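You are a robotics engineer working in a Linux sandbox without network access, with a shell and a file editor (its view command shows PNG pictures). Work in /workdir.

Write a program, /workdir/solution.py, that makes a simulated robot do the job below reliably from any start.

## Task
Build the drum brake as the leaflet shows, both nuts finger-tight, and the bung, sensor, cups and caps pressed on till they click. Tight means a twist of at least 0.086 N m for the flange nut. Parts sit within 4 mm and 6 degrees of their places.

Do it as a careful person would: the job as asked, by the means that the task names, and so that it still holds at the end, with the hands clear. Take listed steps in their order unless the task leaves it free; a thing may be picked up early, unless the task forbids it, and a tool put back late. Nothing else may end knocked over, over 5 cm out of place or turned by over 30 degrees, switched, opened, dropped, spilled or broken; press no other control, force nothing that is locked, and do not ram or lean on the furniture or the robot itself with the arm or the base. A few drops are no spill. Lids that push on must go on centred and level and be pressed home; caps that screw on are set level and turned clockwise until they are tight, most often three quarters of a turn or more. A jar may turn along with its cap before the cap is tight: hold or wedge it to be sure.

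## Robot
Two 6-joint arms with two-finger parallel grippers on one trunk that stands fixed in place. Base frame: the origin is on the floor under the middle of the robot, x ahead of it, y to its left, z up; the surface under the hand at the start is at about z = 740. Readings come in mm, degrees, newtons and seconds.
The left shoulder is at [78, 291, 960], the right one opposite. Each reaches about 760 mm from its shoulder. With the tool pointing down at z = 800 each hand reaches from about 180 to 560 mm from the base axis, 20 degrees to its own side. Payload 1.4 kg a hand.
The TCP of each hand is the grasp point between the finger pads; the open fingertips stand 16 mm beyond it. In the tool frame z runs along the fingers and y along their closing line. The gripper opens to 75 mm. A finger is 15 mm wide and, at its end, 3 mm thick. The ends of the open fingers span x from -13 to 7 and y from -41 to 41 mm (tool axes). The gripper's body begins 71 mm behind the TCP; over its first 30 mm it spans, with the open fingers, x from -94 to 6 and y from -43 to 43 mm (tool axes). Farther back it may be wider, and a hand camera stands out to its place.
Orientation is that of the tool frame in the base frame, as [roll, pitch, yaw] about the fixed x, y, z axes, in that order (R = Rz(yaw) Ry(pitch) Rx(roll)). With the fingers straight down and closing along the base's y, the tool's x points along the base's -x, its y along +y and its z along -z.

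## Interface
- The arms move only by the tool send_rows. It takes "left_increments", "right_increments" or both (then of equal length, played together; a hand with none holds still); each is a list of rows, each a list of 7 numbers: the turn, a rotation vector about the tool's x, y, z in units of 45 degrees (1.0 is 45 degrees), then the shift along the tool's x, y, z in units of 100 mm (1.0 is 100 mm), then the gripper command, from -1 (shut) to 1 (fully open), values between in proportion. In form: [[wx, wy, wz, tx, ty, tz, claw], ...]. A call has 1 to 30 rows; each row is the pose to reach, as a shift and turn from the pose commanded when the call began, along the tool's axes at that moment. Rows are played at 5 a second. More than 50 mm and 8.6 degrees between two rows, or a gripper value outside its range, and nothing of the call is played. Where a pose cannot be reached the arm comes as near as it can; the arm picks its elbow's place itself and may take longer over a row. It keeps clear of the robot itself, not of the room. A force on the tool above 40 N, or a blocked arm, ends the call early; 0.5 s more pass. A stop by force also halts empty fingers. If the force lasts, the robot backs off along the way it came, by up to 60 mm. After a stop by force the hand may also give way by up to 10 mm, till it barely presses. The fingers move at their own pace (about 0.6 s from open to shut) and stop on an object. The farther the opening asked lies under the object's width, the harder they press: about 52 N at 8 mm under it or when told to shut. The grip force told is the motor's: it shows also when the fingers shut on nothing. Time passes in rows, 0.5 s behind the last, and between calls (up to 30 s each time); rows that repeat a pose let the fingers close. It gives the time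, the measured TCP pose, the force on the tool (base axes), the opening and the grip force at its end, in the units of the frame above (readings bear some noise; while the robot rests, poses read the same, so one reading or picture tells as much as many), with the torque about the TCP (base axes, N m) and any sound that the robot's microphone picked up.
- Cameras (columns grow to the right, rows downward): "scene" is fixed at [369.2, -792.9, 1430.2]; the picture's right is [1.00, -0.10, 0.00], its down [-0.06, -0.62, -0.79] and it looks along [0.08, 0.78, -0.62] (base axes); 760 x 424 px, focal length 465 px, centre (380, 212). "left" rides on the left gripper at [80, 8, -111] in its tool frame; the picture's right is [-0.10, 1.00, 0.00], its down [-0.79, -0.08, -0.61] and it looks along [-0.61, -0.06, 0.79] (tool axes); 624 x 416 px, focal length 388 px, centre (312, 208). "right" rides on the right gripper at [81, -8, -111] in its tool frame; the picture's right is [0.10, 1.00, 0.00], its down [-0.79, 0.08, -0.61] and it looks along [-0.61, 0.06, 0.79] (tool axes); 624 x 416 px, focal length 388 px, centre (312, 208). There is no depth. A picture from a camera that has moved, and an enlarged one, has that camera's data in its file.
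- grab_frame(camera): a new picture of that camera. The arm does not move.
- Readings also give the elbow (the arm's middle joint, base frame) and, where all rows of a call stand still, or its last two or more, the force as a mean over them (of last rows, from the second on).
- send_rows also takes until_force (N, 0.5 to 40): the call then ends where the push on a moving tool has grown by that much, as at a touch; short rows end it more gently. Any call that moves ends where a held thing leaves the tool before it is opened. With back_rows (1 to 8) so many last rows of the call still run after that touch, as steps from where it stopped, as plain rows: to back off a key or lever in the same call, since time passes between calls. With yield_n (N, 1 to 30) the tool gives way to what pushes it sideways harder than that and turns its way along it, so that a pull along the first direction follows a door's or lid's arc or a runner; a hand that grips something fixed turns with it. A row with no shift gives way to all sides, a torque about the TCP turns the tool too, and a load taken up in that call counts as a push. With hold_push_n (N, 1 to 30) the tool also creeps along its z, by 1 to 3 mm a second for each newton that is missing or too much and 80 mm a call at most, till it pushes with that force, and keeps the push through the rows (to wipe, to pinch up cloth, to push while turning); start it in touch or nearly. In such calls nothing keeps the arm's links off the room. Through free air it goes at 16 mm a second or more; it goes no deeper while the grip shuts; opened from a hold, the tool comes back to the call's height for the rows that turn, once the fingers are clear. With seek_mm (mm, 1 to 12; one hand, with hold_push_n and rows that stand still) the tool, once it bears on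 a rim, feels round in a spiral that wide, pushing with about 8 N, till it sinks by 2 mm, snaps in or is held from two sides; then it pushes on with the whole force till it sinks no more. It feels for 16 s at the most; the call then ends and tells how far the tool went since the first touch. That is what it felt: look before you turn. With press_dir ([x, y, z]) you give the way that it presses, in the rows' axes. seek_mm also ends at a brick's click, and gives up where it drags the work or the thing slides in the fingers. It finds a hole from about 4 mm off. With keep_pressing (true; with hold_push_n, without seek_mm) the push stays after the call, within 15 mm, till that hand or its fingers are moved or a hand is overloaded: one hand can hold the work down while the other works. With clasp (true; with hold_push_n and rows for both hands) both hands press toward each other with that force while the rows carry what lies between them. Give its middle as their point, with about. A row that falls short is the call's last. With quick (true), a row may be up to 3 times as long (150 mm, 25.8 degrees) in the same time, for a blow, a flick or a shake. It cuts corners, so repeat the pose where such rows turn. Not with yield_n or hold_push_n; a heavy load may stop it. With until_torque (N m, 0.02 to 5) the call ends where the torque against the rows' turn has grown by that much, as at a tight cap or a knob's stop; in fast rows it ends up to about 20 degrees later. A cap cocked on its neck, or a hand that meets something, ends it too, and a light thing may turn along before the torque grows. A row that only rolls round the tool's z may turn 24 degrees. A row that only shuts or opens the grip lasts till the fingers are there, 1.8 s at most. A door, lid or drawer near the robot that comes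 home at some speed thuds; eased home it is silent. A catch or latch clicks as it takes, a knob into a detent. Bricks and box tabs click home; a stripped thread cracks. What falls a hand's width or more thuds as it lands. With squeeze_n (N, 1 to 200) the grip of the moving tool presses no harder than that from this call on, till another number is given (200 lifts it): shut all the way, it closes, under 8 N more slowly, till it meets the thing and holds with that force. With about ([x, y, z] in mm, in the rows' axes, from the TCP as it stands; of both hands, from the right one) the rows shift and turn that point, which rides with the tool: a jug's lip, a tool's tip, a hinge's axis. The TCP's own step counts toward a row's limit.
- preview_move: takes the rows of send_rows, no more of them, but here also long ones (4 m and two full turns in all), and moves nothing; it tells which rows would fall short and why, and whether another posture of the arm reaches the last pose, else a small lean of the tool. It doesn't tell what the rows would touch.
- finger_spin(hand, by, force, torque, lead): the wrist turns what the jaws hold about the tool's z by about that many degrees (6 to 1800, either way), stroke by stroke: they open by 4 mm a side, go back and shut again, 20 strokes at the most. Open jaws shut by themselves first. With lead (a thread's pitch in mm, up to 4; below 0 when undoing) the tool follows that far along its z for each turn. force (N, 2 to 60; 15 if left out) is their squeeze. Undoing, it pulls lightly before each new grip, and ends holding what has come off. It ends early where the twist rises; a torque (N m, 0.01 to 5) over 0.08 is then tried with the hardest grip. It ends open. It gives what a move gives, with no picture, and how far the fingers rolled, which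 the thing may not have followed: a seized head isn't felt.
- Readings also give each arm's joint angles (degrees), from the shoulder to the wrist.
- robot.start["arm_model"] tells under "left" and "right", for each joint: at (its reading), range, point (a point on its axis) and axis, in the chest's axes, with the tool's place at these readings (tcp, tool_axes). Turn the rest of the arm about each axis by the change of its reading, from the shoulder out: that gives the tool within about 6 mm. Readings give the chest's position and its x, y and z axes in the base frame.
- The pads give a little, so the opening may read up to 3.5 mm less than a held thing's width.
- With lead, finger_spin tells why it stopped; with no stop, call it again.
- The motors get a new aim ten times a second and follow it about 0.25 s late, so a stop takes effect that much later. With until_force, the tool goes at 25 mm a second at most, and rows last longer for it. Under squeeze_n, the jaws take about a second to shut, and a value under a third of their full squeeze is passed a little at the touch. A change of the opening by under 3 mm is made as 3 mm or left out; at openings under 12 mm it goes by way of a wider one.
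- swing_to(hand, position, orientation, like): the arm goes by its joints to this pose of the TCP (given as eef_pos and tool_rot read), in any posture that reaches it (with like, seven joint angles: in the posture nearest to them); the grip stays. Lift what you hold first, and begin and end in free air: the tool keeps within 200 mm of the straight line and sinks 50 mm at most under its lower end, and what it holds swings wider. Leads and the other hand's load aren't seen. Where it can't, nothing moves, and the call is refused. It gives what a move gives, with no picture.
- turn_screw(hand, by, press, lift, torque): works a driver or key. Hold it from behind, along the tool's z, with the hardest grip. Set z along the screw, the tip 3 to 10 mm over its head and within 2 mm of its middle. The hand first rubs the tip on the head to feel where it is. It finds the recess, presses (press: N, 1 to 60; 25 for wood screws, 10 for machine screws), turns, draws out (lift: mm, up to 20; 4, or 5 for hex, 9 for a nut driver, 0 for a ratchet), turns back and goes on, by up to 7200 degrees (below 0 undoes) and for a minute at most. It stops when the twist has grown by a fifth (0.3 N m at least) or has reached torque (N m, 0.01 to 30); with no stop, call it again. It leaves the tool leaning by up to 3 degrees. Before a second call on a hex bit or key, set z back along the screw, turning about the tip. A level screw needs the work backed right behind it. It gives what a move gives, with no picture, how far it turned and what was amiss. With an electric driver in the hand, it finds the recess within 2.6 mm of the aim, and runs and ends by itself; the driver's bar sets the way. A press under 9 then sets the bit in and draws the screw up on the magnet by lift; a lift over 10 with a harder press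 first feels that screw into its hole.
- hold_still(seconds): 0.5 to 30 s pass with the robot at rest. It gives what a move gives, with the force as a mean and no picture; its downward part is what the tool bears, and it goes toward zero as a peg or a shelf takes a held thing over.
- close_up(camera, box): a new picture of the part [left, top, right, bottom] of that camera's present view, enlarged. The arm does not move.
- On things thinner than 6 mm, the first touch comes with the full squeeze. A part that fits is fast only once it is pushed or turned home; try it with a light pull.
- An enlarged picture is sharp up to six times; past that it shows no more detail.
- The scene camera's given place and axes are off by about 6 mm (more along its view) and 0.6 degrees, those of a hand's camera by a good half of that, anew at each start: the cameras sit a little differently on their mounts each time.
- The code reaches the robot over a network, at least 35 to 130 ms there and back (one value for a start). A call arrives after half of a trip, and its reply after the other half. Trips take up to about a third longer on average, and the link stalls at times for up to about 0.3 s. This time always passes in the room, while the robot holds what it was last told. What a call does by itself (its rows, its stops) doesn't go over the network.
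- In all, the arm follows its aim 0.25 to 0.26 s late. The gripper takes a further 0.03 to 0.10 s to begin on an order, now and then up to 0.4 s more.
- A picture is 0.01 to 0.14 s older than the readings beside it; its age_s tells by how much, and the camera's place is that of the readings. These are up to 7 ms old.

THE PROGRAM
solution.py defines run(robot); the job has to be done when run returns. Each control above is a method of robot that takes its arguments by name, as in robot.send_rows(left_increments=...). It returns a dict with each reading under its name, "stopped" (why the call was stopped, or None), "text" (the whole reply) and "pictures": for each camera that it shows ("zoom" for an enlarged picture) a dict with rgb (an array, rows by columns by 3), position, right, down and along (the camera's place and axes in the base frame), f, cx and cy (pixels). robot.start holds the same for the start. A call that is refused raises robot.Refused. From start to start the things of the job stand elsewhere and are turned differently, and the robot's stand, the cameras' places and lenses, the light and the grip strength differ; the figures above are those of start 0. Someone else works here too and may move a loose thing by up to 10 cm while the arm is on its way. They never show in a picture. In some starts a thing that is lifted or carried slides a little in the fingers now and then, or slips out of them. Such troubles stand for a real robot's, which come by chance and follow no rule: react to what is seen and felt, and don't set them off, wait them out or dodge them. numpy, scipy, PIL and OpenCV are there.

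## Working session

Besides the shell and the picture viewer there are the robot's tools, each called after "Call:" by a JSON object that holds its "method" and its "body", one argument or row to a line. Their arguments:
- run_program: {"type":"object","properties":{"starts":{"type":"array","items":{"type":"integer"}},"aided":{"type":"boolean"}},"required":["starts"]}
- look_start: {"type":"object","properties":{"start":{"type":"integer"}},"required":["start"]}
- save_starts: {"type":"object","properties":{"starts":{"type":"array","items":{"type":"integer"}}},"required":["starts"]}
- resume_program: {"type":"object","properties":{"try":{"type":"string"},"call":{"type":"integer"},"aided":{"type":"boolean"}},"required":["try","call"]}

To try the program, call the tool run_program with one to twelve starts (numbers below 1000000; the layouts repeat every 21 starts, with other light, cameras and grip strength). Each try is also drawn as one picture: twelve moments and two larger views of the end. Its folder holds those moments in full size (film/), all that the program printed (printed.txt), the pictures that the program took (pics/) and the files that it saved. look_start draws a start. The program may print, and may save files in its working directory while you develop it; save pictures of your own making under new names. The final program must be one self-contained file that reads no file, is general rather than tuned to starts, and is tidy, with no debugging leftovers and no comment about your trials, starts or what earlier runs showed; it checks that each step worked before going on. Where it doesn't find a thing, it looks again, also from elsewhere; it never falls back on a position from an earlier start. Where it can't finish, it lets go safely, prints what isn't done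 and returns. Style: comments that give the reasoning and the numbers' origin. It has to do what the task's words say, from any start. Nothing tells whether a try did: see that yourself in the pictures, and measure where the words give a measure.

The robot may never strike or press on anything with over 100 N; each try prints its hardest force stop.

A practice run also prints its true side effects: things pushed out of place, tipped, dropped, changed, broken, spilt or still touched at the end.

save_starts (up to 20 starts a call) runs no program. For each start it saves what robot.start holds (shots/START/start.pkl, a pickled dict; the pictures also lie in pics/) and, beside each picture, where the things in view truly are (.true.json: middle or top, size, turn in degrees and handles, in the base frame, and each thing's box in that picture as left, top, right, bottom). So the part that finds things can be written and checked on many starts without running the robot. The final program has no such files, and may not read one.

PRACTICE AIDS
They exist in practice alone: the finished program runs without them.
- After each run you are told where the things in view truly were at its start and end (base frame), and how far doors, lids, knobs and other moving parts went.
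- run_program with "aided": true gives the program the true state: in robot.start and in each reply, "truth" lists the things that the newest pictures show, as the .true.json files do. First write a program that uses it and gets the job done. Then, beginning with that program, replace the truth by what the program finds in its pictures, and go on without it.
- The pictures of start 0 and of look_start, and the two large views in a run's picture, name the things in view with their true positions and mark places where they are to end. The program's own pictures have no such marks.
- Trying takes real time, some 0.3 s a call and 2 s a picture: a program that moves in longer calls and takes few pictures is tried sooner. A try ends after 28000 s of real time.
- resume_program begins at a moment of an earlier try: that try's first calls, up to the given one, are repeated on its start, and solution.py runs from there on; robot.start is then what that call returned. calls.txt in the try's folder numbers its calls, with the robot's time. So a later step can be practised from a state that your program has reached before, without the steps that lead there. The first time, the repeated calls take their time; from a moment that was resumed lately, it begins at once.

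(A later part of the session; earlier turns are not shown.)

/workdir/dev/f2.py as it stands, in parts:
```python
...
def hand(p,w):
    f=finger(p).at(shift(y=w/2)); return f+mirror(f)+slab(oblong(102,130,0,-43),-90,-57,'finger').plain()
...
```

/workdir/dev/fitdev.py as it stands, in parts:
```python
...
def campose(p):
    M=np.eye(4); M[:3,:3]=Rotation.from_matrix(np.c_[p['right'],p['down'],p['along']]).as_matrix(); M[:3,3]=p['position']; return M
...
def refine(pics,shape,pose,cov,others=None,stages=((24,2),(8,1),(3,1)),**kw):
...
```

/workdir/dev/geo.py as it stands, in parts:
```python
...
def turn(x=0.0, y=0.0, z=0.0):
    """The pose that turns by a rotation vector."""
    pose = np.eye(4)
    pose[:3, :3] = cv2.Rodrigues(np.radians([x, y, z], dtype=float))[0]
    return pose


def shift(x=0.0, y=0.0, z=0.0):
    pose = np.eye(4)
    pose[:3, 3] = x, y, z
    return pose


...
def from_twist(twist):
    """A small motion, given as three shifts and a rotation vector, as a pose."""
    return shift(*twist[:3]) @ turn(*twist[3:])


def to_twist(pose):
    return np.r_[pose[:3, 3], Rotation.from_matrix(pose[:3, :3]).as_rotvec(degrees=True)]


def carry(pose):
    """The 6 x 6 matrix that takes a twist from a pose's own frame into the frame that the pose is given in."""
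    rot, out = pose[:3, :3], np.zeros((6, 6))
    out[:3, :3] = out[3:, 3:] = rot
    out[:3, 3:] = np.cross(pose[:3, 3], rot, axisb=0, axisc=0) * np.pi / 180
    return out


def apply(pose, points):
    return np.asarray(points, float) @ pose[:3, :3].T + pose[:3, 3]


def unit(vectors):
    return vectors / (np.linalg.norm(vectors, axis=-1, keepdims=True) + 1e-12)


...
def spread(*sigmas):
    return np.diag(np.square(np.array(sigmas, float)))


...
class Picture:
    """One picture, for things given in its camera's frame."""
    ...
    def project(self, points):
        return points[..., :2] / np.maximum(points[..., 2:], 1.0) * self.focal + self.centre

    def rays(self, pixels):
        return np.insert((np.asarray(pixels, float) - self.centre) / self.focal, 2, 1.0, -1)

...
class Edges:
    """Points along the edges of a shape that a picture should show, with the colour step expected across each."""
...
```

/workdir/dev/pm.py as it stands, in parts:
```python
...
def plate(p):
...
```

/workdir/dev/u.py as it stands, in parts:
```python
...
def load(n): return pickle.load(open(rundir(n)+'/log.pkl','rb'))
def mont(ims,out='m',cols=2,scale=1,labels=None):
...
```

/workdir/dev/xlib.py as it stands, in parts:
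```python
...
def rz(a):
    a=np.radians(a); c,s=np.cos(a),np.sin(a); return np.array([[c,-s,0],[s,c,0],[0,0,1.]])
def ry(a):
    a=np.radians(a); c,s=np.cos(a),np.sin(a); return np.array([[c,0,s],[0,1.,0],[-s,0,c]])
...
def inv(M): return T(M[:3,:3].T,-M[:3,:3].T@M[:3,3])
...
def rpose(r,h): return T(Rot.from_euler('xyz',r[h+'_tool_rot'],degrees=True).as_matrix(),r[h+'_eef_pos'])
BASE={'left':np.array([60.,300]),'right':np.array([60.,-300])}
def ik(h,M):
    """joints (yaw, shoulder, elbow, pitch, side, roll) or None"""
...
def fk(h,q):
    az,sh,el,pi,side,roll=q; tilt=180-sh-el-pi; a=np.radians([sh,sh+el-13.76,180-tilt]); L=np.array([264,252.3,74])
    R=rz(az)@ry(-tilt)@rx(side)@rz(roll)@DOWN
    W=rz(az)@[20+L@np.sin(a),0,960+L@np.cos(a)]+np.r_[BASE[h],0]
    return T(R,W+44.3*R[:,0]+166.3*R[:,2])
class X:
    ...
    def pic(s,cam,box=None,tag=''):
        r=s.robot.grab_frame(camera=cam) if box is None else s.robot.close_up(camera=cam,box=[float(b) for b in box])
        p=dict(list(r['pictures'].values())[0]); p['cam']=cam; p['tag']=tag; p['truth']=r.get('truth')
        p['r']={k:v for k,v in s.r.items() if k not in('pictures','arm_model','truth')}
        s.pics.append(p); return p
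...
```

```bash
cd /workdir; cat dev/fitdev.py dev/u.py dev/pm.py dev/f1.py dev/f2.py
```

```text
from geo import *
import u
np.set_printoptions(suppress=True,precision=2,linewidth=200)
def campose(p):
    M=np.eye(4); M[:3,:3]=Rotation.from_matrix(np.c_[p['right'],p['down'],p['along']]).as_matrix(); M[:3,3]=p['position']; return M
def draw(pic,shape,pose,others=None,gamma=.7,scale=1,col=(255,0,255),img=None,gap=3,**kw):
    e=Edges(pic,shape,pose,others,gap=gap,**kw)
    if img is None:
        img=(255*(pic.rgb/255.)**gamma).astype(np.uint8)
        if scale!=1: img=cv2.resize(img,None,fx=scale,fy=scale,interpolation=cv2.INTER_CUBIC)
    for x,y in np.round((e.pixels+.5)*scale-.5).astype(int): img[y,x]=col
    return img
def refine(pics,shape,pose,cov,others=None,stages=((24,2),(8,1),(3,1)),**kw):
    prior=pose; info0=np.linalg.inv(cov)
    for reach,blur in stages:
        es=[Edges(p,shape(*p.arg) if callable(shape) else shape,pose,others,**kw) for p in pics]; es=[e for e in es if len(e.line)]
        for e in es: e.search(reach*1.5,blur)
        for sigma in np.geomspace(reach/2,max(reach/6,.8),8):
            r,w,J=(np.concatenate(a) for a in zip(*[e.match(pose,sigma) for e in es]))
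            w=w/(sigma**2*4)
            H=J.T@(J*w[:,None]); pose=pose@from_twist(np.linalg.solve(H+info0,J.T@(w*r)-info0@to_twist(inv(prior)@pose)))
    q=np.concatenate([e.match(pose,1.)[1] for e in es]).mean()
    return pose,q,H
def bundle(make,par,views,free=None,stages=((6,1),(4,1),(3,1),(2,1)),psig=1.0,**kw):
    """views: list of dict(pics,pose,cov,others,prior). par: dict name->value. Fits params and poses."""
    names=list(par if free is None else free); par=dict(par); p0=dict(par); n=len(names)
    for v in views: v.setdefault('prior',v['pose'])
    for reach,blur in stages:
        SS={}
        for a in {getattr(p,'arg',()) for v in views for p in v['pics']}:
            S=make(par,*a); dS=[]
            for k in names:
                q=dict(par); q[k]+=.01; dS.append((make(q,*a).lines-S.lines)/.01)
            SS[a]=S,np.array(dS)
        E=[]
        for v in views:
            es=[Edges(p,SS[getattr(p,'arg',())][0],v['pose'],v.get('others'),**kw) for p in v['pics']]; es=[e for e in es if len(e.line)]
            for e in es:
                dS=SS[getattr(e.picture,'arg',())][1]; e.search(reach*1.5,blur); e.p0=e.points.copy(); e.d=dS[:,e.line,0]*(1-e.part[:,None])+dS[:,e.line,1]*e.part[:,None]
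            E.append(es)
        dp=np.zeros(n); base=np.array([par[k]-p0[k] for k in names])
        for sigma in np.geomspace(reach/2,max(reach/4,.8),6):
            N=n+6*len(views); H=np.zeros((N,N)); g=np.zeros(N); H[:n,:n]=np.eye(n)/psig**2; g[:n]=-(base+dp)/psig**2
            for i,(v,es) in enumerate(zip(views,E)):
                ix=np.r_[0:n,n+6*i:n+6*i+6]; I=np.linalg.inv(v['cov'])
                H[np.ix_(ix[n:],ix[n:])]+=I; g[ix[n:]]-=I@to_twist(inv(v['prior'])@v['pose'])
                for e in es:
                    e.points=e.p0+np.tensordot(dp,e.d,1); r,w,J=e.match(v['pose'],sigma); w=w/(sigma**2*4)
                    J=np.c_[(e.d*J[None,:,:3]).sum(-1).T,J]; H[np.ix_(ix,ix)]+=J.T@(J*w[:,None]); g[ix]+=J.T@(w*r)
            d=np.linalg.solve(H,g); dp+=d[:n]
            for i,v in enumerate(views): v['pose']=v['pose']@from_twist(d[n+6*i:n+6*i+6])
        for k,x in zip(names,dp): par[k]+=x
    sd=np.sqrt(np.diag(np.linalg.inv(H)))[:n]
    print(' '.join('%s=%.2f(%.2f)'%(k,par[k],s) for k,s in zip(names,sd)))
    print('q',np.array([np.concatenate([e.match(v['pose'],1.)[1] for e in es]).mean() for v,es in zip(views,E)]))
    return par
def ortho(pic,pose,z,x0,x1,y0,y1,res=8,grid=10,gamma=.7):
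    """top view of plane z in the body frame: x to the right, y up"""
    xs=np.arange(x0,x1,1/res); ys=np.arange(y1,y0,-1/res); X,Y=np.meshgrid(xs,ys)
    uv=pic.project(apply(pose,np.dstack([X,Y,np.full_like(X,z)]))).astype(np.float32)
    img=cv2.remap((255*(pic.rgb/255.)**gamma).astype(np.uint8),uv,None,cv2.INTER_CUBIC)
    if grid:
        for x in np.arange(np.ceil(x0/grid)*grid,x1,grid):
            c=int(round((x-x0)*res)); img[::3,min(c,img.shape[1]-1)]=(255,255,255); cv2.putText(img,'%d'%x,(c+2,12),0,.4,(255,0,255),1)
        for y in np.arange(np.ceil(y0/grid)*grid,y1,grid):
            c=int(round((y1-y)*res)); img[min(c,img.shape[0]-1),::3]=(255,255,255); cv2.putText(img,'%d'%y,(2,c-2),0,.4,(255,0,255),1)
    return img
import numpy as np, cv2, pickle, glob, os
def last(k=-1): return sorted(glob.glob('/workdir/runs/*'))[k]
def rundir(n): return glob.glob('/workdir/runs/%03d_*'%n)[0]
def load(n): return pickle.load(open(rundir(n)+'/log.pkl','rb'))
def mont(ims,out='m',cols=2,scale=1,labels=None):
    ims=[cv2.resize(m,None,fx=scale,fy=scale,interpolation=cv2.INTER_AREA if scale<1 else cv2.INTER_CUBIC) if scale!=1 else m.copy() for m in ims]
    h=max(m.shape[0] for m in ims); w=max(m.shape[1] for m in ims)
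    W=np.zeros((h*((len(ims)+cols-1)//cols),w*cols,3),np.uint8)
    for i,m in enumerate(ims):
        m=np.ascontiguousarray(m)
        if m.ndim==2: m=np.dstack([m]*3)
        if labels is not None: cv2.putText(m,str(labels[i]),(4,16),0,.5,(255,0,255),1,cv2.LINE_AA)
        W[(i//cols)*h:(i//cols)*h+m.shape[0],(i%cols)*w:(i%cols)*w+m.shape[1]]=m
    cv2.imwrite('/workdir/v/%s.png'%out,W[...,::-1])
from fitdev import *
def plate(p):
    g=lambda s:[p[k] for k in s.split()]
    Ro,Ri,Rh,Rl=g('Ro Ri Rh Rl')
    s=lathe([(Ro,Rl),(Ro,Rh),(Ri,Rh),(Ri,0),(0,0)],'post dark post dark',count=96)
    s+=lathe([(p['hr'],0),(p['hr'],p['hh']),(0,p['hh'])],'metal light',count=36)
    for k in 'AB':
        x,y,ro,ri,h,c=(p[k+n] for n in('x','y','ro','ri','h','c'))
        s+=lathe([(ro,0),(ro,h-.5),(ro-.5,h),(ri+c,h),(ri,h-c),(ri,0)],'dark light light light dark',x,y,creases=[0,1,0,0,1,0]*1==1 if False else np.array([0,1,0,0,1,0],bool))
    for sg in(1,-1):
        for k in 'abc': s+=lathe([(p['pr'],0),(p['pr'],p['ph']-1),(p['pr']-1,p['ph']),(0,p['ph'])],'post post dark',p[k+'x'],sg*p[k+'y'],18,creases=np.array([1,0,1,0],bool))
        s+=pin(p['Sx'],sg*p['Sy'],p['Sr'],0,p['Sh'],p['Sb'])+pin(p['Px'],sg*p['Py'],p['Pr'],0,p['Ph'],p['Pb'])
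    o=oblong(p['ql'],p['qw'],0,p['qx']); i=oblong(p['ql']-2*p['qt'],p['qw']-2*p['qt'],0,p['qx'])
    s+=loft([level(o,0),level(o,p['qh']),level(i,p['qh']),level(i,0)],'dark light dark',creases=np.array([0,1,1,0],bool))
    return s
par=dict(Ro=112,Ri=109,Rh=8,Rl=-3,hr=15.5,hh=3,Ax=-28.4,Ay=29,Aro=11,Ari=7,Ah=13,Ac=1,Bx=-24.6,By=-22.7,Bro=10,Bri=6,Bh=6.5,Bc=1,pr=4.5,ph=14,ax=-78,ay=34,bx=-12,by=62,cx=72,cy=48,Sx=-79,Sy=15,Sr=4,Sh=38,Sb=1.2,Px=0,Pr=2.5,Ph=41,Pb=1.2,qx=72,ql=32,qw=34,qt=3,qh=7)
from fitdev import *; from xlib import rpose
import pickle
def finger(p):
    rows=[(-68,-94,p['xf'],p['t4'],p['g']),(p['z4'],p['x4'],p['xf'],p['t4'],p['g']),(-40,p['x3'],p['xf'],p['t4']+(p['t2']-p['t4'])*(-40-p['z4'])/(p['z2']-p['z4']),p['g3']),(p['z2'],p['x2'],p['xf'],p['t2'],p['g2']),(14.5,p['x1'],p['xf'],p['t1'],p['g1']),(16,p['x1']+2.5,p['xf']-1,p['t1']-.5,p['g1'])]
    return loft([[(xf,g,z),(xf,t,z),(x,t,z),(x,g,z)] for z,x,xf,t,g in rows],'finger',creases=np.array([0,0,0,0,0,1],bool),sharp=120)
def mirror(s):
    m=np.array([1,-1,1.]); return Shape((s.triangles*m)[:,::-1],s.paints,s.lines*m,s.normals*m)
def hand(p,w):
    f=finger(p).at(shift(y=w/2+p['w0'])); return f+mirror(f)+slab(oblong(102,130,0,-43),-90,-59,'finger').plain()
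par=dict(xf=6.7,t4=24,g=0,z4=-55,x4=-92,x3=-62,g3=0,z2=-9,x2=-29,t2=7.5,g2=0,x1=-7,t1=3.1,g1=0,w0=0)
if __name__=='__main__':
    views=[]
    for s in range(20):
        d=pickle.load(open(f'../shots/{s}/start.pkl','rb'))
        for h in('left','right'):
            p=d['pictures'][h]; pic=Picture(p); pr=inv(campose(p))@rpose(d,h); c=carry(inv(pr))@spread(3,3,3,.35,.35,.35)@carry(inv(pr)).T
            pose,q,H=refine([pic],hand(par,74.9),pr,c,stages=((40,3),(16,2),(6,1),(3,1)))
            views.append(dict(pics=[pic],pose=pose,prior=pr,cov=c))
    par=bundle(lambda p:hand(p,74.9),par,views,[k for k in par if k not in('g1','xf','w0')],stages=((6,1),(4,1),(3,1),(3,1),(2,1)),psig=1.5,gap=4)
    D=np.array([to_twist(v['prior']@inv(v['pose'])) for v in views]); print(D[0::2].mean(0),D[1::2].mean(0),D.std(0))
    pickle.dump(par,open('/tmp/fpar.pkl','wb'))
    P=u.load(7)['pics']; ims=[]
    for h,i0 in(('left',0),('right',8)):
        for k in range(4):
            p=P[i0+2*k]; pr=inv(campose(p))@rpose(p['r'],h); c=carry(inv(pr))@spread(3,3,3,.35,.35,.35)@carry(inv(pr)).T; w=p['r'][h+'_width']
            pics=[Picture(p),Picture(P[i0+2*k+1])]
            pose,q,H=refine(pics[:1],hand(par,w),pr,c,stages=((40,3),(16,2),(6,1),(3,1)))
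            print(h,w,q,to_twist(inv(pr)@pose))
            if h=='left' and k in(0,2): ims+=[draw(pc,hand(par,w),pose,gap=3) for pc in pics]
    u.mont(ims,'a')
from fitdev import *; from xlib import rpose
import pickle
from f1 import mirror
def finger(p):
    rows=[(-68,-94,p['t4'],p['g'],p['h4'],p['xf4']),(p['z4'],-78,p['t4'],p['g'],p['h4'],p['xf4']),(-28,p['x3'],p['t3'],p['g3'],p['h3'],p['xf']),(p['z2'],p['x2'],p['t2'],p['g2'],p['h2'],p['xf']),(14.5,p['x1'],p['t1'],p['g1'],p['h1'],6.7),(16,p['x1']+2.5,p['t1']-.3,p['g1'],p['h1'],p['xt'])]
    return loft([[(xf,g,z),(xf,t,z),(x,t,z),(x,h,z)] for z,x,t,g,h,xf in rows],'finger',creases=np.array([0,0,0,0,0,1],bool))
def hand(p,w):
    f=finger(p).at(shift(y=w/2)); return f+mirror(f)+slab(oblong(102,130,0,-43),-90,-57,'finger').plain()
par=dict(xf=6.7,xf4=6.7,xt=5.7,t4=22.8,g=1.5,h4=2,z4=-49,x3=-48,t3=14,g3=1,h3=1.5,z2=-10.5,x2=-29,t2=6.9,g2=0.1,h2=.5,x1=-7,t1=2.4,g1=0,h1=0)
if __name__=='__main__':
    views=[]
    def view(ps,h,r):
        pics=[Picture(p) for p in ps]
        for pc,p in zip(pics,ps): pc.arg=(round(p.get('r',r)[h+'_width'],1) if 'r' in p else 74.9,)
        pr=inv(campose(ps[0]))@rpose(r,h); c=carry(inv(pr))@spread(2.5,2.5,3,.3,.3,.3)@carry(inv(pr)).T
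        pose,q,H=refine(pics[:1],lambda w:hand(par,w),pr,c,stages=((40,3),(16,2),(6,1),(3,1)))
        return dict(pics=pics,pose=pose,prior=pr,cov=c)
    for s in range(20):
        d=pickle.load(open(f'../shots/{s}/start.pkl','rb'))
        for h in('left','right'): views.append(view([d['pictures'][h]],h,d))
    P=u.load(7)['pics']
    for h,i0 in(('left',0),('right',8)): views+=[view(P[i0:i0+8],h,P[i0]['r']) ]
    par=bundle(hand,par,views,stages=((6,1),(5,1),(4,1),(3,1),(3,1),(2,1),(2,1),(2,1)),psig=.7,gap=4)
    D=np.array([to_twist(v['prior']@inv(v['pose'])) for v in views]); print(D[0::2].mean(0),D[1::2].mean(0),D.std(0))
    pickle.dump(par,open('/tmp/fpar.pkl','wb'))
    for v in views[-2:]:
        print(to_twist(inv(v['prior'])@v['pose']))
        for k in range(4):
            pose,q,H=refine(v['pics'][2*k:2*k+2],lambda w:hand(par,w),v['pose'],v['cov'],stages=((6,1),(3,1),(3,1)))
            print('  ',q,to_twist(inv(v['prior'])@pose))
```

```bash
cd /workdir; cat dev/e2.py dev/e3.py dev/e4.py; ls runs/003_start9/pics; ls /tmp/*.pkl; cat dev/p3.py; python - <<'E'
import sys; sys.path.insert(0,'dev'); import u
P=u.load(6)['pics']
for i in range(140,148): print(i,P[i]['tag'],P[i]['cam'],P[i]['rgb'].shape,P[i]['f'])
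u.mont([P[i]['rgb'] for i in range(142,148)],'a',cols=2)
E
```

```text
def run(robot):
    x=X(robot)
    def azim(h,X): d=np.array(X[:2])-BASE[h]; return np.degrees(np.arctan2(d[1],d[0]))
    def shots(h,name,Xc,z,subs,views):
        for dy,v in views:
            for tilt in (-10,0,8,16,24,32):
                M=viewpose(x,h,Xc,azim(h,Xc)+dy,tilt*np.cos(np.radians(dy)),z,v,side=-tilt*np.sin(np.radians(dy))*-1) if abs(dy)<1 else None
                if M is None:
                    az=azim(h,Xc); R=rz(az)@ry(-tilt)@rz(dy)@DOWN
                    m=mount(x.robot.start,h); d=R@m[:3,:3]@[0,(v-208)/388.5,1]; o=R@m[:3,3]
                    t=(Xc[2]-z-o[2])/d[2]; M=T(R,np.asarray(Xc)-d*t-o)
                if okq(h,M): break
            else: print('skip',name,dy); continue
            if dy==0 and x.cmd[h][2,3]<880: A=x.cmd[h].copy(); A[2,3]=880; x.go(h,A); A=M.copy(); A[2,3]=max(z,870); x.jgo(h,A)
            x.jgo(h,M); x.pic(h,tag=name)
            for n,S,mm in subs: zoom(x,h,S,mm,n)
    try:
        c=np.array([522,7,775.])
        h='right'; x.jgo(h,T(tool(0),(300,-330,950))); h='left'
        x.jgo(h,T(tool(-30),(350,150,950)))
        V=[(0,110),(70,110),(-70,110)]
        shots(h,'plate',c,900,[('plate',c+[dx,dy,10],120) for dx in(-55,55) for dy in(-50,50)],[(0,130),(60,130),(-60,130),(100,130),(-100,130)])
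        shots(h,'lshoe',[567,195,756],860,[('lshoe',[567+dx,195,756],100) for dx in(-45,45)],V+[(105,110),(-105,110)])
        shots(h,'lever',[645,430,757],830,[('lever',[662,439,757],95),('pawl',[633,421,757],55)],V)
        shots(h,'strut',[560,370,757],830,[('strut',[582,383,757],110),('cover',[539,354,755],65)],V)
        shots(h,'bung',[430,400,745],810,[('bung',[456,424,745],45),('block',[386,353,749],55)],V)
        shots(h,'cyl',[390,200,750],825,[('cyl',[370,208,757],80),('nut',[422,184,746],35)],V)
        shots(h,'sensor',[390,40,750],870,[('sensor',[404,39,757],55),('nut',[351,47,746],35)],V)
        x.jgo(h,T(tool(0),(300,330,950))); h='right'
        x.jgo(h,T(tool(30),(350,-150,950)))
        shots(h,'plate',c,900,[('plate',c+[dx,dy,10],120) for dx in(-55,55) for dy in(-50,50)],[(0,130),(60,130),(-60,130)])
        shots(h,'tshoe',[557,-162,756],860,[('tshoe',[557+dx,-162,756],100) for dx in(-45,45)],V+[(105,110),(-105,110)])
        shots(h,'cap',[430,-140,745],860,[('cap',[430,-89,745],35),('green',[431,-198,747],35)],V)
        shots(h,'cup',[420,-255,745],800,[('cup',[396,-247,744],35),('green',[440,-261,747],35)],V)
        shots(h,'springs',[590,-310,745],850,[('red',[615,-340,746],110),('blue',[566,-282,746],90)],V)
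        x.jgo(h,T(tool(0,15),(540,-220,900)))
        x.pic(h,tag='leaf')
        for b in [(208,130,416,269),(208,200,416,339)]: x.pic(h,b,tag='leaf')
        x.jgo(h,T(tool(10,15),(540,-150,900)))
        for b in [(208,130,416,269),(208,200,416,339),(208,270,416,409)]: x.pic(h,b,tag='leaf')
    finally: x.save()
def run(robot):
    x=X(robot)
    try:
        x.jgo('right',T(tool(0),(330,-330,950)))
        x.jgo('left',T(tool(0),(330,330,900)))
        for h in('left','right'):
            for g in (1,.3,-.4,-1):
                x.rows(h,[x.cmd[h]]*4,grip=g); x.pic(h,tag='fing'); x.pic(h,[190,100,450,273],tag='fingz')
            x.rows(h,[x.cmd[h]]*2,grip=1)
        # the left gripper seen by the right camera
        x.jgo('right',T(tool(90,0,0)@ry(25),(360,-60,960)))
        for yaw in(0,-60,60):
            x.jgo('left',T(tool(yaw),(350,110,900))); x.pic('right',tag='side'); x.pic('scene',tag='sides')
        x.jgo('left',T(tool(0),(330,330,950)))
        rng=np.random.default_rng(0)
        c=np.array([590,25,775.])
        for h in('right','left'):
            az=np.degrees(np.arctan2(c[1]-BASE[h][1],c[0]-60)); n=0
            while n<14:
                R=rz(az)@ry(-rng.uniform(-5,35))@rx(rng.uniform(-20,20))@rz(rng.uniform(-100,100))@DOWN
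                m=mount(x.robot.start,h); d=R@m[:3,:3]@[0,(rng.uniform(90,200)-208)/388.5,1]; o=R@m[:3,3]; z=rng.uniform(880,960)
                t=(c[2]-z-o[2])/d[2]; M=T(R,c-d*t-o)
                if not okq(h,M) or M[0,3]>600 or M[0,3]<330 or abs(M[1,3])>170 or t>420: continue
                n+=1; x.jgo(h,M); x.pic(h,tag='rand')
            M=viewpose(x,h,c,az,18,870,170); x.jgo(h,M); x.pic(h,tag='step')
            if h=='left':
                for ax in range(3):
                    for d in [3,3,-3,-3,-3,-3,3,3]:
                        M=M.copy(); M[ax,3]+=d; x.go(h,M,hold=0); x.pic(h,tag='step')
            for amp,mode in [(0,0),(3,0),(3,1),(3,2)]:
                for k in range(6):
                    A=M.copy(); A[:3,3]+=rng.normal(0,8,3); x.go(h,A,hold=0,tag='away')
                    q=ik(h,M)[0]
                    if amp==0: ps=[M]
                    elif mode==0: ps=[fk(h,q+a*np.array([.5,.5,-1,1,1.2,1.5])) for a in(1,-.8,.6,-.45,.3,-.2,.1,0)]
                    elif mode==1: ps=[fk(h,q+a*np.array([.5,.5,-1,1,1.2,1.5])) for a in(1,1,-.7,-.7,.45,.45,-.25,-.25,0)]
                    else: ps=[fk(h,q+a*np.array([.5,.5,-1,1,1.2,1.5])) for a in(2,-1.7,1.4,-1.2,1,-.8,.6,-.5,.4,-.3,.2,0)]
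                    x.rows(h,ps,tag='dither%d%d'%(amp,mode))
            x.jgo(h,T(tool(0),(330,330*(1 if h=='left' else -1),950)))
    finally: x.save()
def run(robot):
    x=X(robot)
    try:
        sp=robot.start['pictures']['scene']
        for yaw in(-11,79):
            x.jgo('right',T(tool(yaw),(320,-350,930)))
            for dz,hh in((60,110),(5,36)):
                c=proj(sp,[320,-350,930+dz]); c[1]=max(c[1],hh); x.pic('scene',[c[0]-hh*1.79,c[1]-hh,c[0]+hh*1.79,c[1]+hh],tag='side')
        x.jgo('right',T(tool(0),(330,-330,950)))
        rng=np.random.default_rng(1)
        c=np.array([530,45,775.])
        for h in('left','right'):
            az=np.degrees(np.arctan2(c[1]-BASE[h][1],c[0]-60)); n=0
            while n<14:
                R=rz(az)@ry(-rng.uniform(-5,35))@rx(rng.uniform(-20,20))@rz(rng.uniform(-100,100))@DOWN
                m=mount(x.robot.start,h); d=R@m[:3,:3]@[0,(rng.uniform(90,200)-208)/388.5,1]; o=R@m[:3,3]; z=rng.uniform(880,960)
                t=(c[2]-z-o[2])/d[2]; M=T(R,c-d*t-o)
                if not okq(h,M) or M[0,3]>560 or M[0,3]<330 or abs(M[1,3])>170 or t>420: continue
                n+=1; x.jgo(h,M); x.pic(h,tag='rand')
            M=viewpose(x,h,c,az,10,870,150); x.jgo(h,M); x.pic(h,tag='step')
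            if h=='left':
                for ax in range(3):
                    for d in [3,3,-3,-3,-3,-3,3,3]:
                        M=M.copy(); M[ax,3]+=d; x.go(h,M,hold=0); x.pic(h,tag='step')
            x.jgo(h,T(tool(0),(330,330*(1 if h=='left' else -1),950)))
    finally: x.save()
000_left.json
000_left.png
000_right.json
000_right.png
000_scene.json
000_scene.png
001_zoom.json
001_zoom.png
002_zoom.json
002_zoom.png
003_zoom.json
003_zoom.png
004_zoom.json
004_zoom.png
005_zoom.json
005_zoom.png
006_zoom.json
006_zoom.png
007_zoom.json
007_zoom.png
008_zoom.json
008_zoom.png
009_zoom.json
009_zoom.png
010_zoom.json
010_zoom.png
011_zoom.json
011_zoom.png
012_zoom.json
012_zoom.png
/tmp/fpar.pkl
/tmp/pv.pkl
/tmp/pv2.pkl
/tmp/pv3.pkl
from pm import *
import pickle,time
views,par=pickle.load(open('/tmp/pv2.pkl','rb'))
par={k:v/1.0125 for k,v in par.items()}
for v in views: v['pose'][:3,3]/=1.0125; v['prior']=v['pose'].copy()
par.update(Ro=113,Ri=110,Rl=-4,Py=79,Pb=1.2,Ph=40,cx=72,cy=48,by=62)
free=[k for k in par if k not in('by','cy')]
par=bundle(plate,par,views,free,stages=((4,1),(4,1),(3,1),(2,1),(2,1),(2,1)),psig=1,gap=4)
S=plate(par)
pickle.dump((views,par),open('/tmp/pv3.pkl','wb'))
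im=[draw(views[i]['pics'][k],S,views[i]['pose'],gap=4,scale=3,col=(255,0,255)) for i,k in((0,0),(5,1))]
u.mont([im[0][:500,900:1872],im[1][:700,750:1550],im[0][700:,1200:]],'a',cols=2,scale=.75)
140 red right (416, 624, 3) 965.7
141 blue right (416, 624, 3) 949.5
142 leaf right (416, 624, 3) 388.5
143 leaf right (416, 624, 3) 1162.6
144 leaf right (416, 624, 3) 1162.6
145 leaf right (416, 624, 3) 1162.6
146 leaf right (416, 624, 3) 1162.6
147 leaf right (416, 624, 3) 1162.6
```

View /workdir/v/a.png

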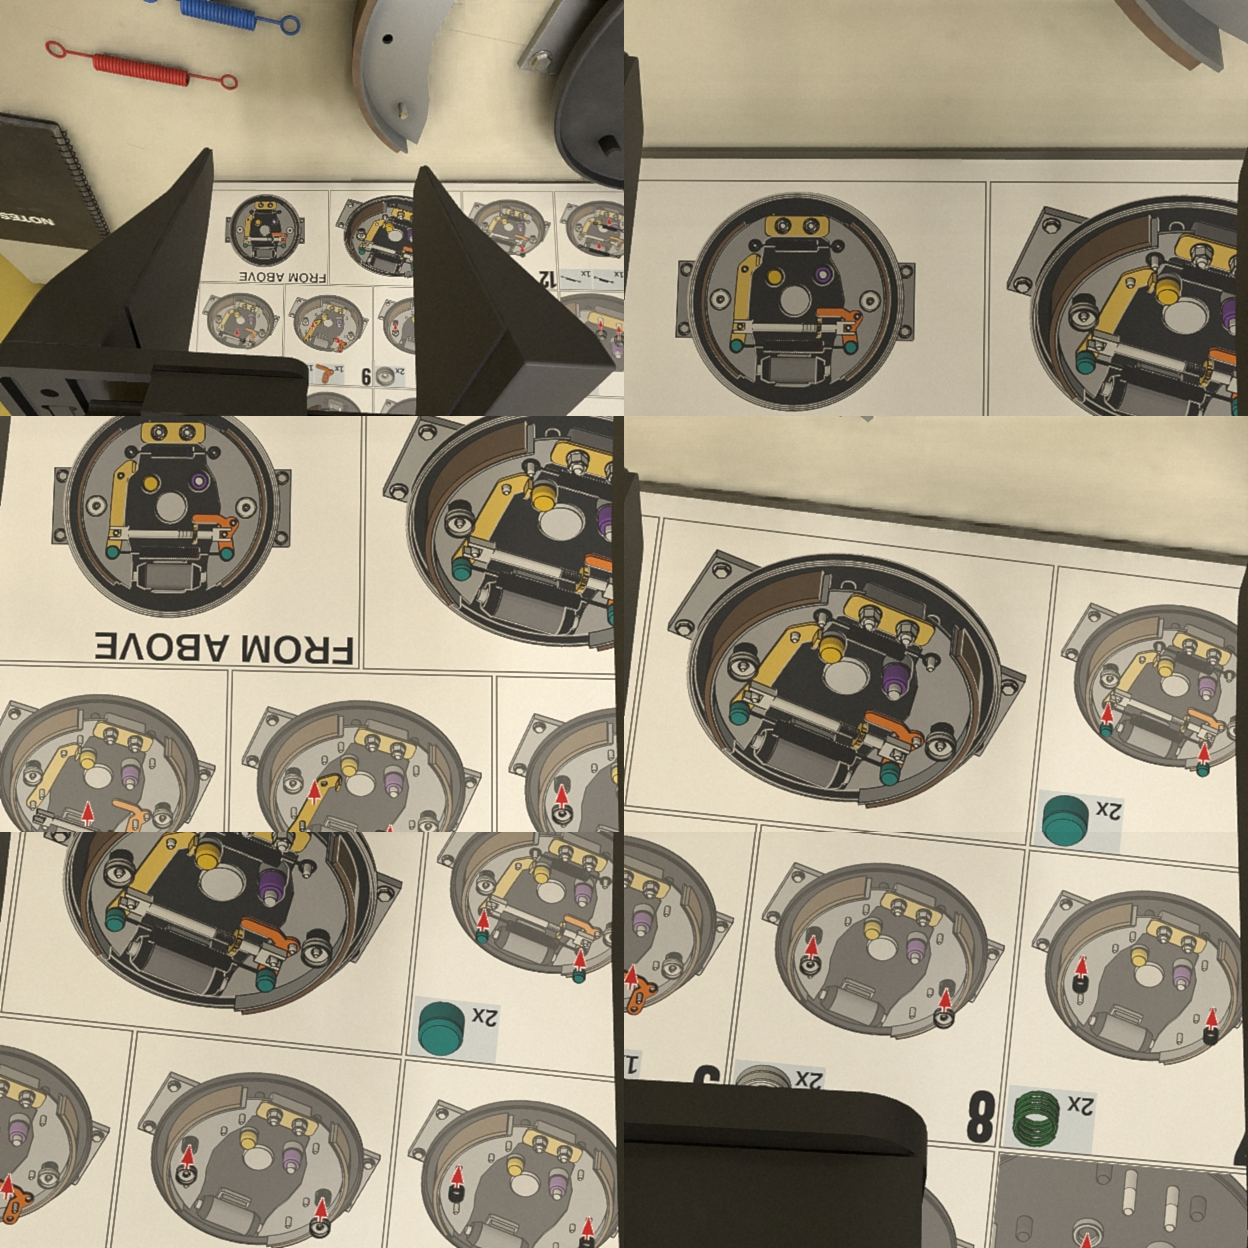

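View /workdir/start0/pics/000_scene.png

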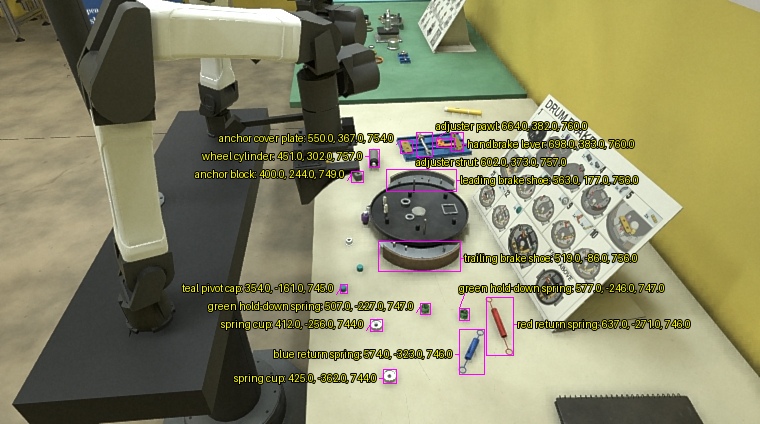

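```bash
cd /workdir; cat shots/9/pics/*scene*.true.json | head -c 3500; ls shots/9 shots/9/pics; tail -c 3000 runs/008_start2/printed.txt; ls runs/008_start2
```

```text
{"time_s": 0.0, "things": [{"name": "wheel cylinder", "centre": [370.0, 208.0, 757.0], "size": [76.0, 27.0, 34.0], "yaw": -100.0, "tilt": 0, "foot_top_z": [740.0, 774.0], "box": [252, 230, 269, 253]}, {"name": "anchor block", "centre": [386.0, 353.0, 749.0], "size": [48.0, 20.0, 18.0], "yaw": -104.0, "tilt": 0, "foot_top_z": [740.0, 758.0], "box": [242, 214, 253, 230]}, {"name": "anchor cover plate", "centre": [539.0, 354.0, 754.0], "size": [68.0, 22.0, 3.0], "yaw": -55.0, "tilt": 0, "foot_top_z": [753.0, 756.0], "box": [297, 205, 325, 212]}, {"name": "leading brake shoe", "centre": [567.0, 195.0, 756.0], "size": [75.0, 176.0, 33.0], "yaw": -80.0, "tilt": 0, "foot_top_z": [740.0, 773.0], "box": [322, 212, 390, 235]}, {"name": "green hold-down spring", "centre": [440.0, -261.0, 747.0], "size": [17.0, 17.0, 14.0], "yaw": -53.0, "tilt": 0, "foot_top_z": [740.0, 754.0], "box": [409, 343, 421, 357]}, {"name": "trailing brake shoe", "centre": [557.0, -162.0, 756.0], "size": [75.0, 176.0, 33.0], "yaw": -85.0, "tilt": 0, "foot_top_z": [740.0, 773.0], "box": [386, 272, 481, 319]}, {"name": "green hold-down spring", "centre": [431.0, -198.0, 747.0], "size": [17.0, 17.0, 14.0], "yaw": -86.0, "tilt": 0, "foot_top_z": [740.0, 754.0], "box": [382, 324, 393, 337]}, {"name": "handbrake lever", "centre": [662.0, 439.0, 760.0], "size": [31.0, 104.0, 15.0], "yaw": 35.0, "tilt": 0, "foot_top_z": [753.0, 768.0], "box": [326, 184, 359, 196]}, {"name": "adjuster pawl", "centre": [633.0, 421.0, 760.0], "size": [49.0, 48.0, 15.0], "yaw": 35.0, "tilt": 0, "foot_top_z": [753.0, 768.0], "box": [324, 191, 348, 199]}, {"name": "adjuster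 strut", "centre": [582.0, 383.0, 757.0], "size": [128.0, 19.0, 19.0], "yaw": -55.0, "tilt": 0, "foot_top_z": [747.0, 767.0], "box": [299, 195, 347, 207]}, {"name": "red return spring", "centre": [615.0, -340.0, 746.0], "size": [133.0, 13.0, 12.0], "yaw": -94.0, "tilt": 0, "foot_top_z": [740.0, 752.0], "box": [517, 325, 583, 373]}, {"name": "blue return spring", "centre": [566.0, -282.0, 746.0], "size": [101.0, 13.0, 12.0], "yaw": -96.0, "tilt": 0, "foot_top_z": [740.0, 752.0], "box": [474, 321, 517, 356]}, {"name": "spring cup", "centre": [396.0, -247.0, 744.0], "size": [22.0, 22.0, 9.0], "yaw": -115.0, "tilt": 0, "foot_top_z": [740.0, 749.0], "box": [375, 348, 391, 362]}, {"name": "teal pivot cap", "centre": [430.0, -89.0, 745.0], "size": [14.0, 14.0, 10.0], "yaw": -128.0, "tilt": 0, "foot_top_z": [740.0, 750.0], "box": [350, 297, 358, 306]}, {"name": "flange nut", "centre": [422.0, 184.0, 746.0], "size": [17.0, 17.0, 12.0], "yaw": -64.0, "tilt": 0, "foot_top_z": [740.0, 752.0], "box": [286, 242, 294, 250]}, {"name": "spring cup", "centre": [444.0, -331.0, 744.0], "size": [22.0, 22.0, 9.0], "yaw": -93.0, "tilt": 0, "foot_top_z": [740.0, 749.0], "box": [437, 369, 455, 385]}]}shots/9:
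pics
start.pkl

shots/9/pics:
000_left.json
000_left.png
000_left.true.json
000_right.json
000_right.png
000_right.true.json
000_scene.json
000_scene.png
000_scene.true.json
Traceback (most recent call last):
  File "solution.py", line 116, in run
    M=viewpose(x,h,c,az,10,870,150); x.jgo(h,M); x.pic(h,tag='step')
                                     ~~~~~^^^^^
  File "solution.py", line 37, in jgo
    A=s.cmd[h]; qa=ik(h,A)[0]; qb=ik(h,M)[0]
                                  ~~~~~~~^^^
TypeError: 'NoneType' object is not subscriptable
calls.txt
film
film.png
log.pkl
pics
printed.txt
solution.py
```

```bash
cd /workdir/dev; cat > k1.py <<'E'
from pm import *
import pickle,time
views,par=pickle.load(open('/tmp/pv3.pkl','rb')); print({k:round(v,2) for k,v in par.items()})
S=plate(par)
from f2 import hand
from xlib import rpose
fpar=pickle.load(open('/tmp/fpar.pkl','rb'))
def slide(pic,e,reach,blur=2.):
    g=cv2.GaussianBlur(np.log(pic.rgb.astype(np.float32).mean(2)+25),(0,0),blur)
    gx,gy=cv2.Sobel(g,cv2.CV_32F,1,0)/8,cv2.Sobel(g,cv2.CV_32F,0,1)/8; m=np.hypot(gx,gy); k=1/(m+.02); gx*=k; gy*=k
    gx=np.pad(gx,reach); gy=np.pad(gy,reach); sc=np.zeros((2*reach+1,)*2,np.float32)
    for (x,y),n,st in zip(np.round(e.pixels).astype(int),e.normals,e.step.sum(1)):
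        v=gx[y:y+2*reach+1,x:x+2*reach+1]*n[0]+gy[y:y+2*reach+1,x:x+2*reach+1]*n[1]
        sc+=v*np.sign(st) if abs(st)>.5 else .3*np.abs(v)
    y,x=np.unravel_index(sc.argmax(),sc.shape); return np.array([x,y])-reach,sc.max()/len(e.pixels)
out={}
for run,c in((7,(590,25,770)),(8,(530,45,770)),(6,(531,44,770))):
    P=u.load(run)['pics']; res=[]; mnt={}
    for i,p in enumerate(P):
        if p['tag'] not in('rand','step','plate') or p['f']>400: continue
        h=p['cam']; pic=Picture(p); r=p['r']
        pr=inv(campose(p))@rpose(r,h); cv=carry(inv(pr))@spread(3,3,3,.35,.35,.35)@carry(inv(pr)).T
        H=hand(fpar,r[h+'_width']); m,q,_=refine([pic],H,pr,cv,stages=((40,3),(16,2),(6,1),(3,1))); mnt.setdefault(h,[]).append(m)
        oth=H.at(m); best=None
        for yaw in(-8,0,8):
          for sc in (.95,1,1.05):
            pose=inv(campose(p))@shift(*c)@turn(z=yaw); pose[:3,3]*=sc; e=Edges(pic,S,pose,oth,gap=8); d,s=slide(pic,e,70)
            a=unit(pose[:3,3]); b=unit(pic.rays(pic.project(pose[:3,3])+d)); pose=turn(*np.degrees(np.cross(a,b)))@pose
            pose,q,Hh=refine([pic],S,pose,spread(15,15,15,4,4,6),oth,stages=((20,2),(10,1.5),(5,1),(3,1),(2,1)),gap=4)
            if best is None or q>best[1]: best=pose,q,Hh
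            if q>.62: break
          if best[1]>.62: break
        res.append(dict(i=i,h=h,tag=p['tag'],r=r,pose=best[0],q=best[1],H=best[2],cam=campose(p),m=m))
    print(run,np.array([x['q'] for x in res]))
    out[run]=res
pickle.dump(out,open('/tmp/kin.pkl','wb'))
E
time python k1.py
```

```text
{'Ro': np.float64(112.95), 'Ri': np.float64(110.7), 'Rh': np.float64(8.26), 'Rl': np.float64(-5.36), 'hr': np.float64(15.64), 'hh': np.float64(4.38), 'Ax': np.float64(-26.88), 'Ay': np.float64(29.03), 'Aro': np.float64(11.06), 'Ari': np.float64(7.14), 'Ah': np.float64(12.32), 'Ac': np.float64(1.22), 'Bx': np.float64(-23.9), 'By': np.float64(-21.95), 'Bro': np.float64(10.06), 'Bri': np.float64(6.21), 'Bh': np.float64(6.35), 'Bc': np.float64(1.34), 'pr': np.float64(4.78), 'ph': np.float64(14.84), 'ax': np.float64(-76.83), 'ay': np.float64(33.99), 'bx': np.float64(-11.9), 'by': 62, 'cx': np.float64(72.13), 'cy': 48, 'Sx': np.float64(-77.84), 'Sy': np.float64(15.0), 'Sr': np.float64(4.05), 'Sh': np.float64(37.0), 'Sb': np.float64(1.0), 'Px': np.float64(0.09), 'Pr': np.float64(2.47), 'Ph': np.float64(40.92), 'Pb': np.float64(1.05), 'qx': np.float64(71.94), 'ql': np.float64(33.02), 'qw': np.float64(35.07), 'qt': np.float64(3.14), 'qh': np.float64(5.98), 'Py': np.float64(78.99)}
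7 [0.77 0.8  0.78 0.76 0.78 0.75 0.7  0.7  0.76 0.8  0.77 0.75 0.76 0.76 0.75]
8 [0.78 0.77 0.77 0.78 0.77 0.7  0.74 0.77 0.76 0.79 0.78 0.77 0.77 0.78 0.76 0.75 0.75 0.75 0.75 0.75 0.75 0.76 0.75 0.75 0.76 0.75 0.76 0.75 0.75 0.75 0.75 0.75 0.75 0.75 0.76 0.75 0.75 0.75 0.75
 0.79 0.76 0.78 0.77 0.8  0.77 0.8  0.75 0.71 0.72 0.81 0.73 0.78 0.76]
6 [0.77 0.79 0.79 0.78 0.76 0.76 0.78 0.77]
real	0m13.150s
user	0m12.637s
sys	0m0.659s
```

```bash
cd /workdir/dev; cat > k2.py <<'E'
from fitdev import *
import pickle
from xlib import rpose,ik,fk,BASE,rz,ry,rx
from scipy.optimize import least_squares
out=pickle.load(open('/tmp/kin.pkl','rb'))
def axes(h,q):
    az,sh,el,pi,side,roll=q; tilt=180-sh-el-pi; a=np.radians([sh,sh+el-13.76,180-tilt]); L=np.array([264,252.3,74])
    Z=rz(az); b=np.r_[BASE[h],0]; P=[b]+[Z@[20+L[:k]@np.sin(a[:k]),0,960+L[:k]@np.cos(a[:k])]+b for k in range(4)]
    M=fk(h,q); A=[Z[:,2],Z[:,1],Z[:,1],Z[:,1],(Z@ry(-tilt))[:,0],-M[:3,2]]
    return np.array(P+[P[-1]]),np.array(A),M
def grav(h,q):
    P,A,M=axes(h,q); com=[(P[1]+P[2])/2,(P[2]+P[3])/2,(P[3]+P[4])/2,P[4],apply(M,[-44,0,-100])]; m=[1.2,1.0,.4,.4,.8]
    return np.array([0]+[sum(m[k]*9.81*np.cross((com[k]-P[j])/1000,[0,0,-1])@A[j] for k in range(j-1,5)) for j in range(1,6)])
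if __name__=='__main__':
  for run in(7,8):
    res=[x for x in out[run] if x['tag']=='rand']; hs=sorted({x['h'] for x in res})
    mnt={h:from_twist(np.median([to_twist(x['m']) for x in res if x['h']==h],0)) for h in hs}
    for x in res: x['q6']=ik(x['h'],rpose(x['r'],x['h']))[0]; x['g']=grav(x['h'],x['q6'])
    for mode in('none','off','off+g','off+g+m'):
        def f(p,show=False):
            PL=shift(*p[:3])@turn(*p[3:6]); r=[p[3:5]/.3]; D=[]
            for k,h in enumerate(hs):
                o=p[6+18*k:][:18]; r+=[o[:6]/(3 if 'off' in mode else 1e-4),o[6:12]/(1 if '+g' in mode else 1e-4),o[12:]/([3,3,3,1,1,1] if '+m' in mode else 1e-4)]
                for x in res:
                    if x['h']!=h: continue
                    Tt=fk(h,x['q6']+o[:6]+o[6:12]*x['g'])@from_twist(o[12:]); meas=PL@inv(x['pose'])@mnt[h]
                    d=to_twist(inv(Tt)@meas); D.append(d); r.append(d/[1,1,1,.3,.3,.3])
            if show: return np.array(D)
            return np.concatenate(r)
        p=least_squares(f,np.r_[550,30,770,np.zeros(3+18*len(hs))],x_scale='jac').x
        print(run,mode,'rms',np.sqrt((f(p,1)**2).mean(0)),'plate',p[:6])
        if mode!='none':
            for k,h in enumerate(hs): print('    ',h,p[6+18*k:][:6],p[12+18*k:][:6] if '+g' in mode else '',p[18+18*k:][:6] if '+m' in mode else '')
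  print(np.array([x['g'] for x in res[:5]]))
E
python k2.py
```

```text
7 none rms [3.05 2.9  2.31 0.66 0.58 0.49] plate [531.35  31.78 757.97  -1.59   2.13   1.71]
7 off rms [1.3  0.87 0.67 0.26 0.14 0.12] plate [550.42  42.95 762.28   0.5    0.05  -0.29]
     right [ 0.    0.43  0.19 -3.79 -0.37 -2.38]  
7 off+g rms [1.16 0.7  0.6  0.27 0.13 0.12] plate [549.21  41.83 760.91   0.33   0.21  -0.26]
     right [-0.    0.23 -2.32 -3.64 -0.45 -2.32] [-0.    0.02  0.47 -0.13  1.13  0.  ] 
7 off+g+m rms [0.84 0.51 0.59 0.14 0.12 0.13] plate [547.83  41.53 763.63   0.26   0.1   -0.03]
     right [-0.   -0.16 -1.25 -3.47 -0.34 -1.88] [ 0.    0.02  0.33 -0.3   0.5   0.  ] [-1.08  0.38 -1.48  0.24 -0.09  0.18]
8 none rms [2.37 2.56 4.   2.32 2.92 1.43] plate [537.1   33.8  768.03   0.76  -0.63  -1.28]
8 off rms [1.06 0.89 0.43 0.22 0.27 0.13] plate [529.01  51.91 761.57  -0.06   0.38   2.06]
     left [ 2.34  0.89  0.3   3.13 -1.02  2.52]  
     right [ 2.42 -0.05  1.   -2.17 -2.46  1.46]  
8 off+g rms [0.97 0.85 0.4  0.22 0.26 0.13] plate [527.69  52.4  762.    -0.     0.51   2.06]
     left [ 2.33  0.46 -0.85  3.3  -1.05  2.54] [0.   0.03 0.21 0.25 0.87 0.01] 
     right [ 2.49 -0.49  0.48 -2.1  -2.37  1.36] [0.   0.03 0.09 0.22 0.31 0.01] 
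8 off+g+m rms [0.59 0.54 0.34 0.07 0.12 0.12] plate [529.46  52.94 765.57   0.08   0.23   1.96]
     left [ 2.53  0.19 -0.56  3.57 -1.32  2.  ] [-0.    0.03  0.1   0.52  0.27  0.01] [-1.02 -0.13 -0.02 -0.54 -0.01 -0.21]
     right [ 2.43  0.24  0.5  -1.87 -2.4   1.22] [ 0.   -0.01  0.01  0.02  0.7   0.  ] [-1.56 -0.24 -2.72  0.25 -0.39 -0.11]
[[ 0.   10.73  5.47  0.35 -0.17  0.  ]
 [ 0.   11.6   5.45  0.27 -0.13  0.  ]
 [ 0.   11.67  5.48  0.29  0.14 -0.  ]
 [ 0.    8.04  5.78  0.62 -0.01  0.  ]
 [ 0.    8.66  5.46  0.33  0.16 -0.  ]]
```

```bash
cd /workdir/dev; cat > k3.py <<'E'
from k2 import *
res=[x for x in out[8] if x['tag']=='step' and x['h']=='left']
m=from_twist(np.median([to_twist(x['m']) for x in res],0))
off=np.array([2.34-2.06,0.89,0.3,3.13,-1.02,2.52])
T0=None
for x in res:
    q=ik('left',rpose(x['r'],'left'))[0]; A=fk('left',q+off); B=inv(x['pose'])@m
    if T0 is None: T0=A,B; q0=q
    a=to_twist(inv(T0[0])@A); b=to_twist(inv(T0[1])@B)
    print(q-q0,a[:3],b-a)
print(np.array([to_twist(inv(m)@x['m']) for x in out[8] if x['h']=='left']).std(0))
print(np.sqrt(np.diag(np.linalg.inv(res[0]['H']))))
E
python k3.py
```

```text
[0. 0. 0. 0. 0. 0.] [0. 0. 0.] [0. 0. 0. 0. 0. 0.]
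[ 0.18  1.14 -1.84  0.3  -0.03 -0.17] [-4.89  1.3   1.71] [ 0.05 -0.32 -0.24 -0.06 -0.12  0.  ]
[ 0.3   2.12 -3.85  1.23  0.05 -0.29] [-8.19  2.46  1.17] [-0.19 -0.16 -0.46  0.01 -0.11  0.01]
[ 0.13  1.79 -2.64  1.05  0.06 -0.23] [-3.97  1.32  3.17] [ 0.42  1.17  0.68  0.04  0.05 -0.12]
[ 0.04  0.4  -0.28  0.18  0.06 -0.24] [0.33 0.76 1.89] [ 0.1   1.8   0.79  0.03  0.02 -0.2 ]
[-0.07 -0.16  0.88 -0.52 -0.04 -0.22] [ 1.73 -0.39  2.39] [ 0.17  2.28  0.48 -0.07 -0.   -0.23]
[-0.29 -1.11  2.5  -1.29  0.08 -0.11] [ 4.22 -1.78  1.68] [ 0.1   2.5   0.78  0.02  0.05 -0.2 ]
[-0.07 -0.66  1.29 -1.13  0.06 -0.22] [-0.04 -0.23  0.55] [-0.24  0.87 -0.49  0.02 -0.13 -0.07]
[ 0.09  0.35 -0.47 -0.38  0.05 -0.29] [-3.07  0.99  1.25] [-0.22 -0.38 -0.52 -0.01 -0.15  0.  ]
[ 0.34 -0.08  0.93 -0.74  0.06 -0.24] [1.03 3.22 3.21] [ 0.21 -0.24  0.83  0.03  0.08  0.07]
[ 0.65 -0.35  1.51 -0.95  0.01 -0.54] [2.22 5.8  3.39] [ 0.1  -0.23  0.79 -0.01 -0.    0.04]
[ 0.41 -0.34  1.45 -0.9   0.02 -0.5 ] [2.25 3.85 3.23] [ 0.18  1.77  0.67 -0.   -0.06 -0.15]
[ 0.11 -0.26  0.56 -0.8   0.03 -0.4 ] [-1.32  1.22  0.65] [-0.26  2.48 -0.3  -0.05 -0.15 -0.16]
[-0.19  0.44 -0.58 -0.36  0.05 -0.3 ] [-3.16 -1.3   1.52] [-0.09  2.33 -0.6  -0.03 -0.09 -0.23]
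[-0.42  0.86 -1.43 -0.02  0.09 -0.08] [-4.73 -3.28  1.37] [-0.13  2.31 -0.33  0.01 -0.1  -0.22]
[-0.23  0.85 -0.89  0.04 -0.01 -0.07] [-1.95 -1.86  3.18] [ 0.2   1.01  0.35 -0.06  0.01 -0.  ]
[ 0.11  0.46 -0.04 -0.22 -0.03 -0.21] [-0.04  1.04  3.45] [ 0.42 -0.18  0.83 -0.04 -0.01  0.02]
[ 0.17  0.41 -1.03  0.32 -0.03 -0.17] [-2.69  1.28 -0.87] [ 0.23 -0.22  0.25 -0.06 -0.07  0.06]
[ 0.1   0.24 -1.26  0.62 -0.03 -0.2 ] [-2.9   0.65 -3.22] [-0.1   0.32  0.08 -0.09 -0.06 -0.05]
[ 0.05  0.38 -0.57  0.3  -0.03 -0.15] [-0.63  0.44  0.53] [ 0.23  0.7   0.57 -0.07 -0.01 -0.06]
[ 0.02  0.3   0.1  -0.29 -0.02 -0.12] [-0.05  0.24  2.79] [ 0.01  0.96  0.37 -0.06  0.01 -0.05]
[ 0.03  0.38  0.34 -0.73 -0.02 -0.13] [-0.47  0.37  4.67] [ 0.01  0.92  0.12 -0.04 -0.02 -0.03]
[ 0.06  0.38  0.91 -1.4  -0.03 -0.16] [-0.5   0.69  7.2 ] [-0.35  0.59 -0.16 -0.07 -0.06 -0.05]
[ 0.05  0.35  0.68 -1.13 -0.03 -0.15] [-0.59  0.52  5.91] [-0.11  0.76  0.48 -0.07 -0.02 -0.03]
[-0.04  0.31 -0.27 -0.34  0.07 -0.16] [-1.97 -0.03  1.61] [-0.04  1.11  0.36 -0.02 -0.04 -0.14]
[0.11 0.06 0.26 0.08 0.12 0.1 ]
[0.07 0.06 0.12 0.09 0.07 0.08]
```

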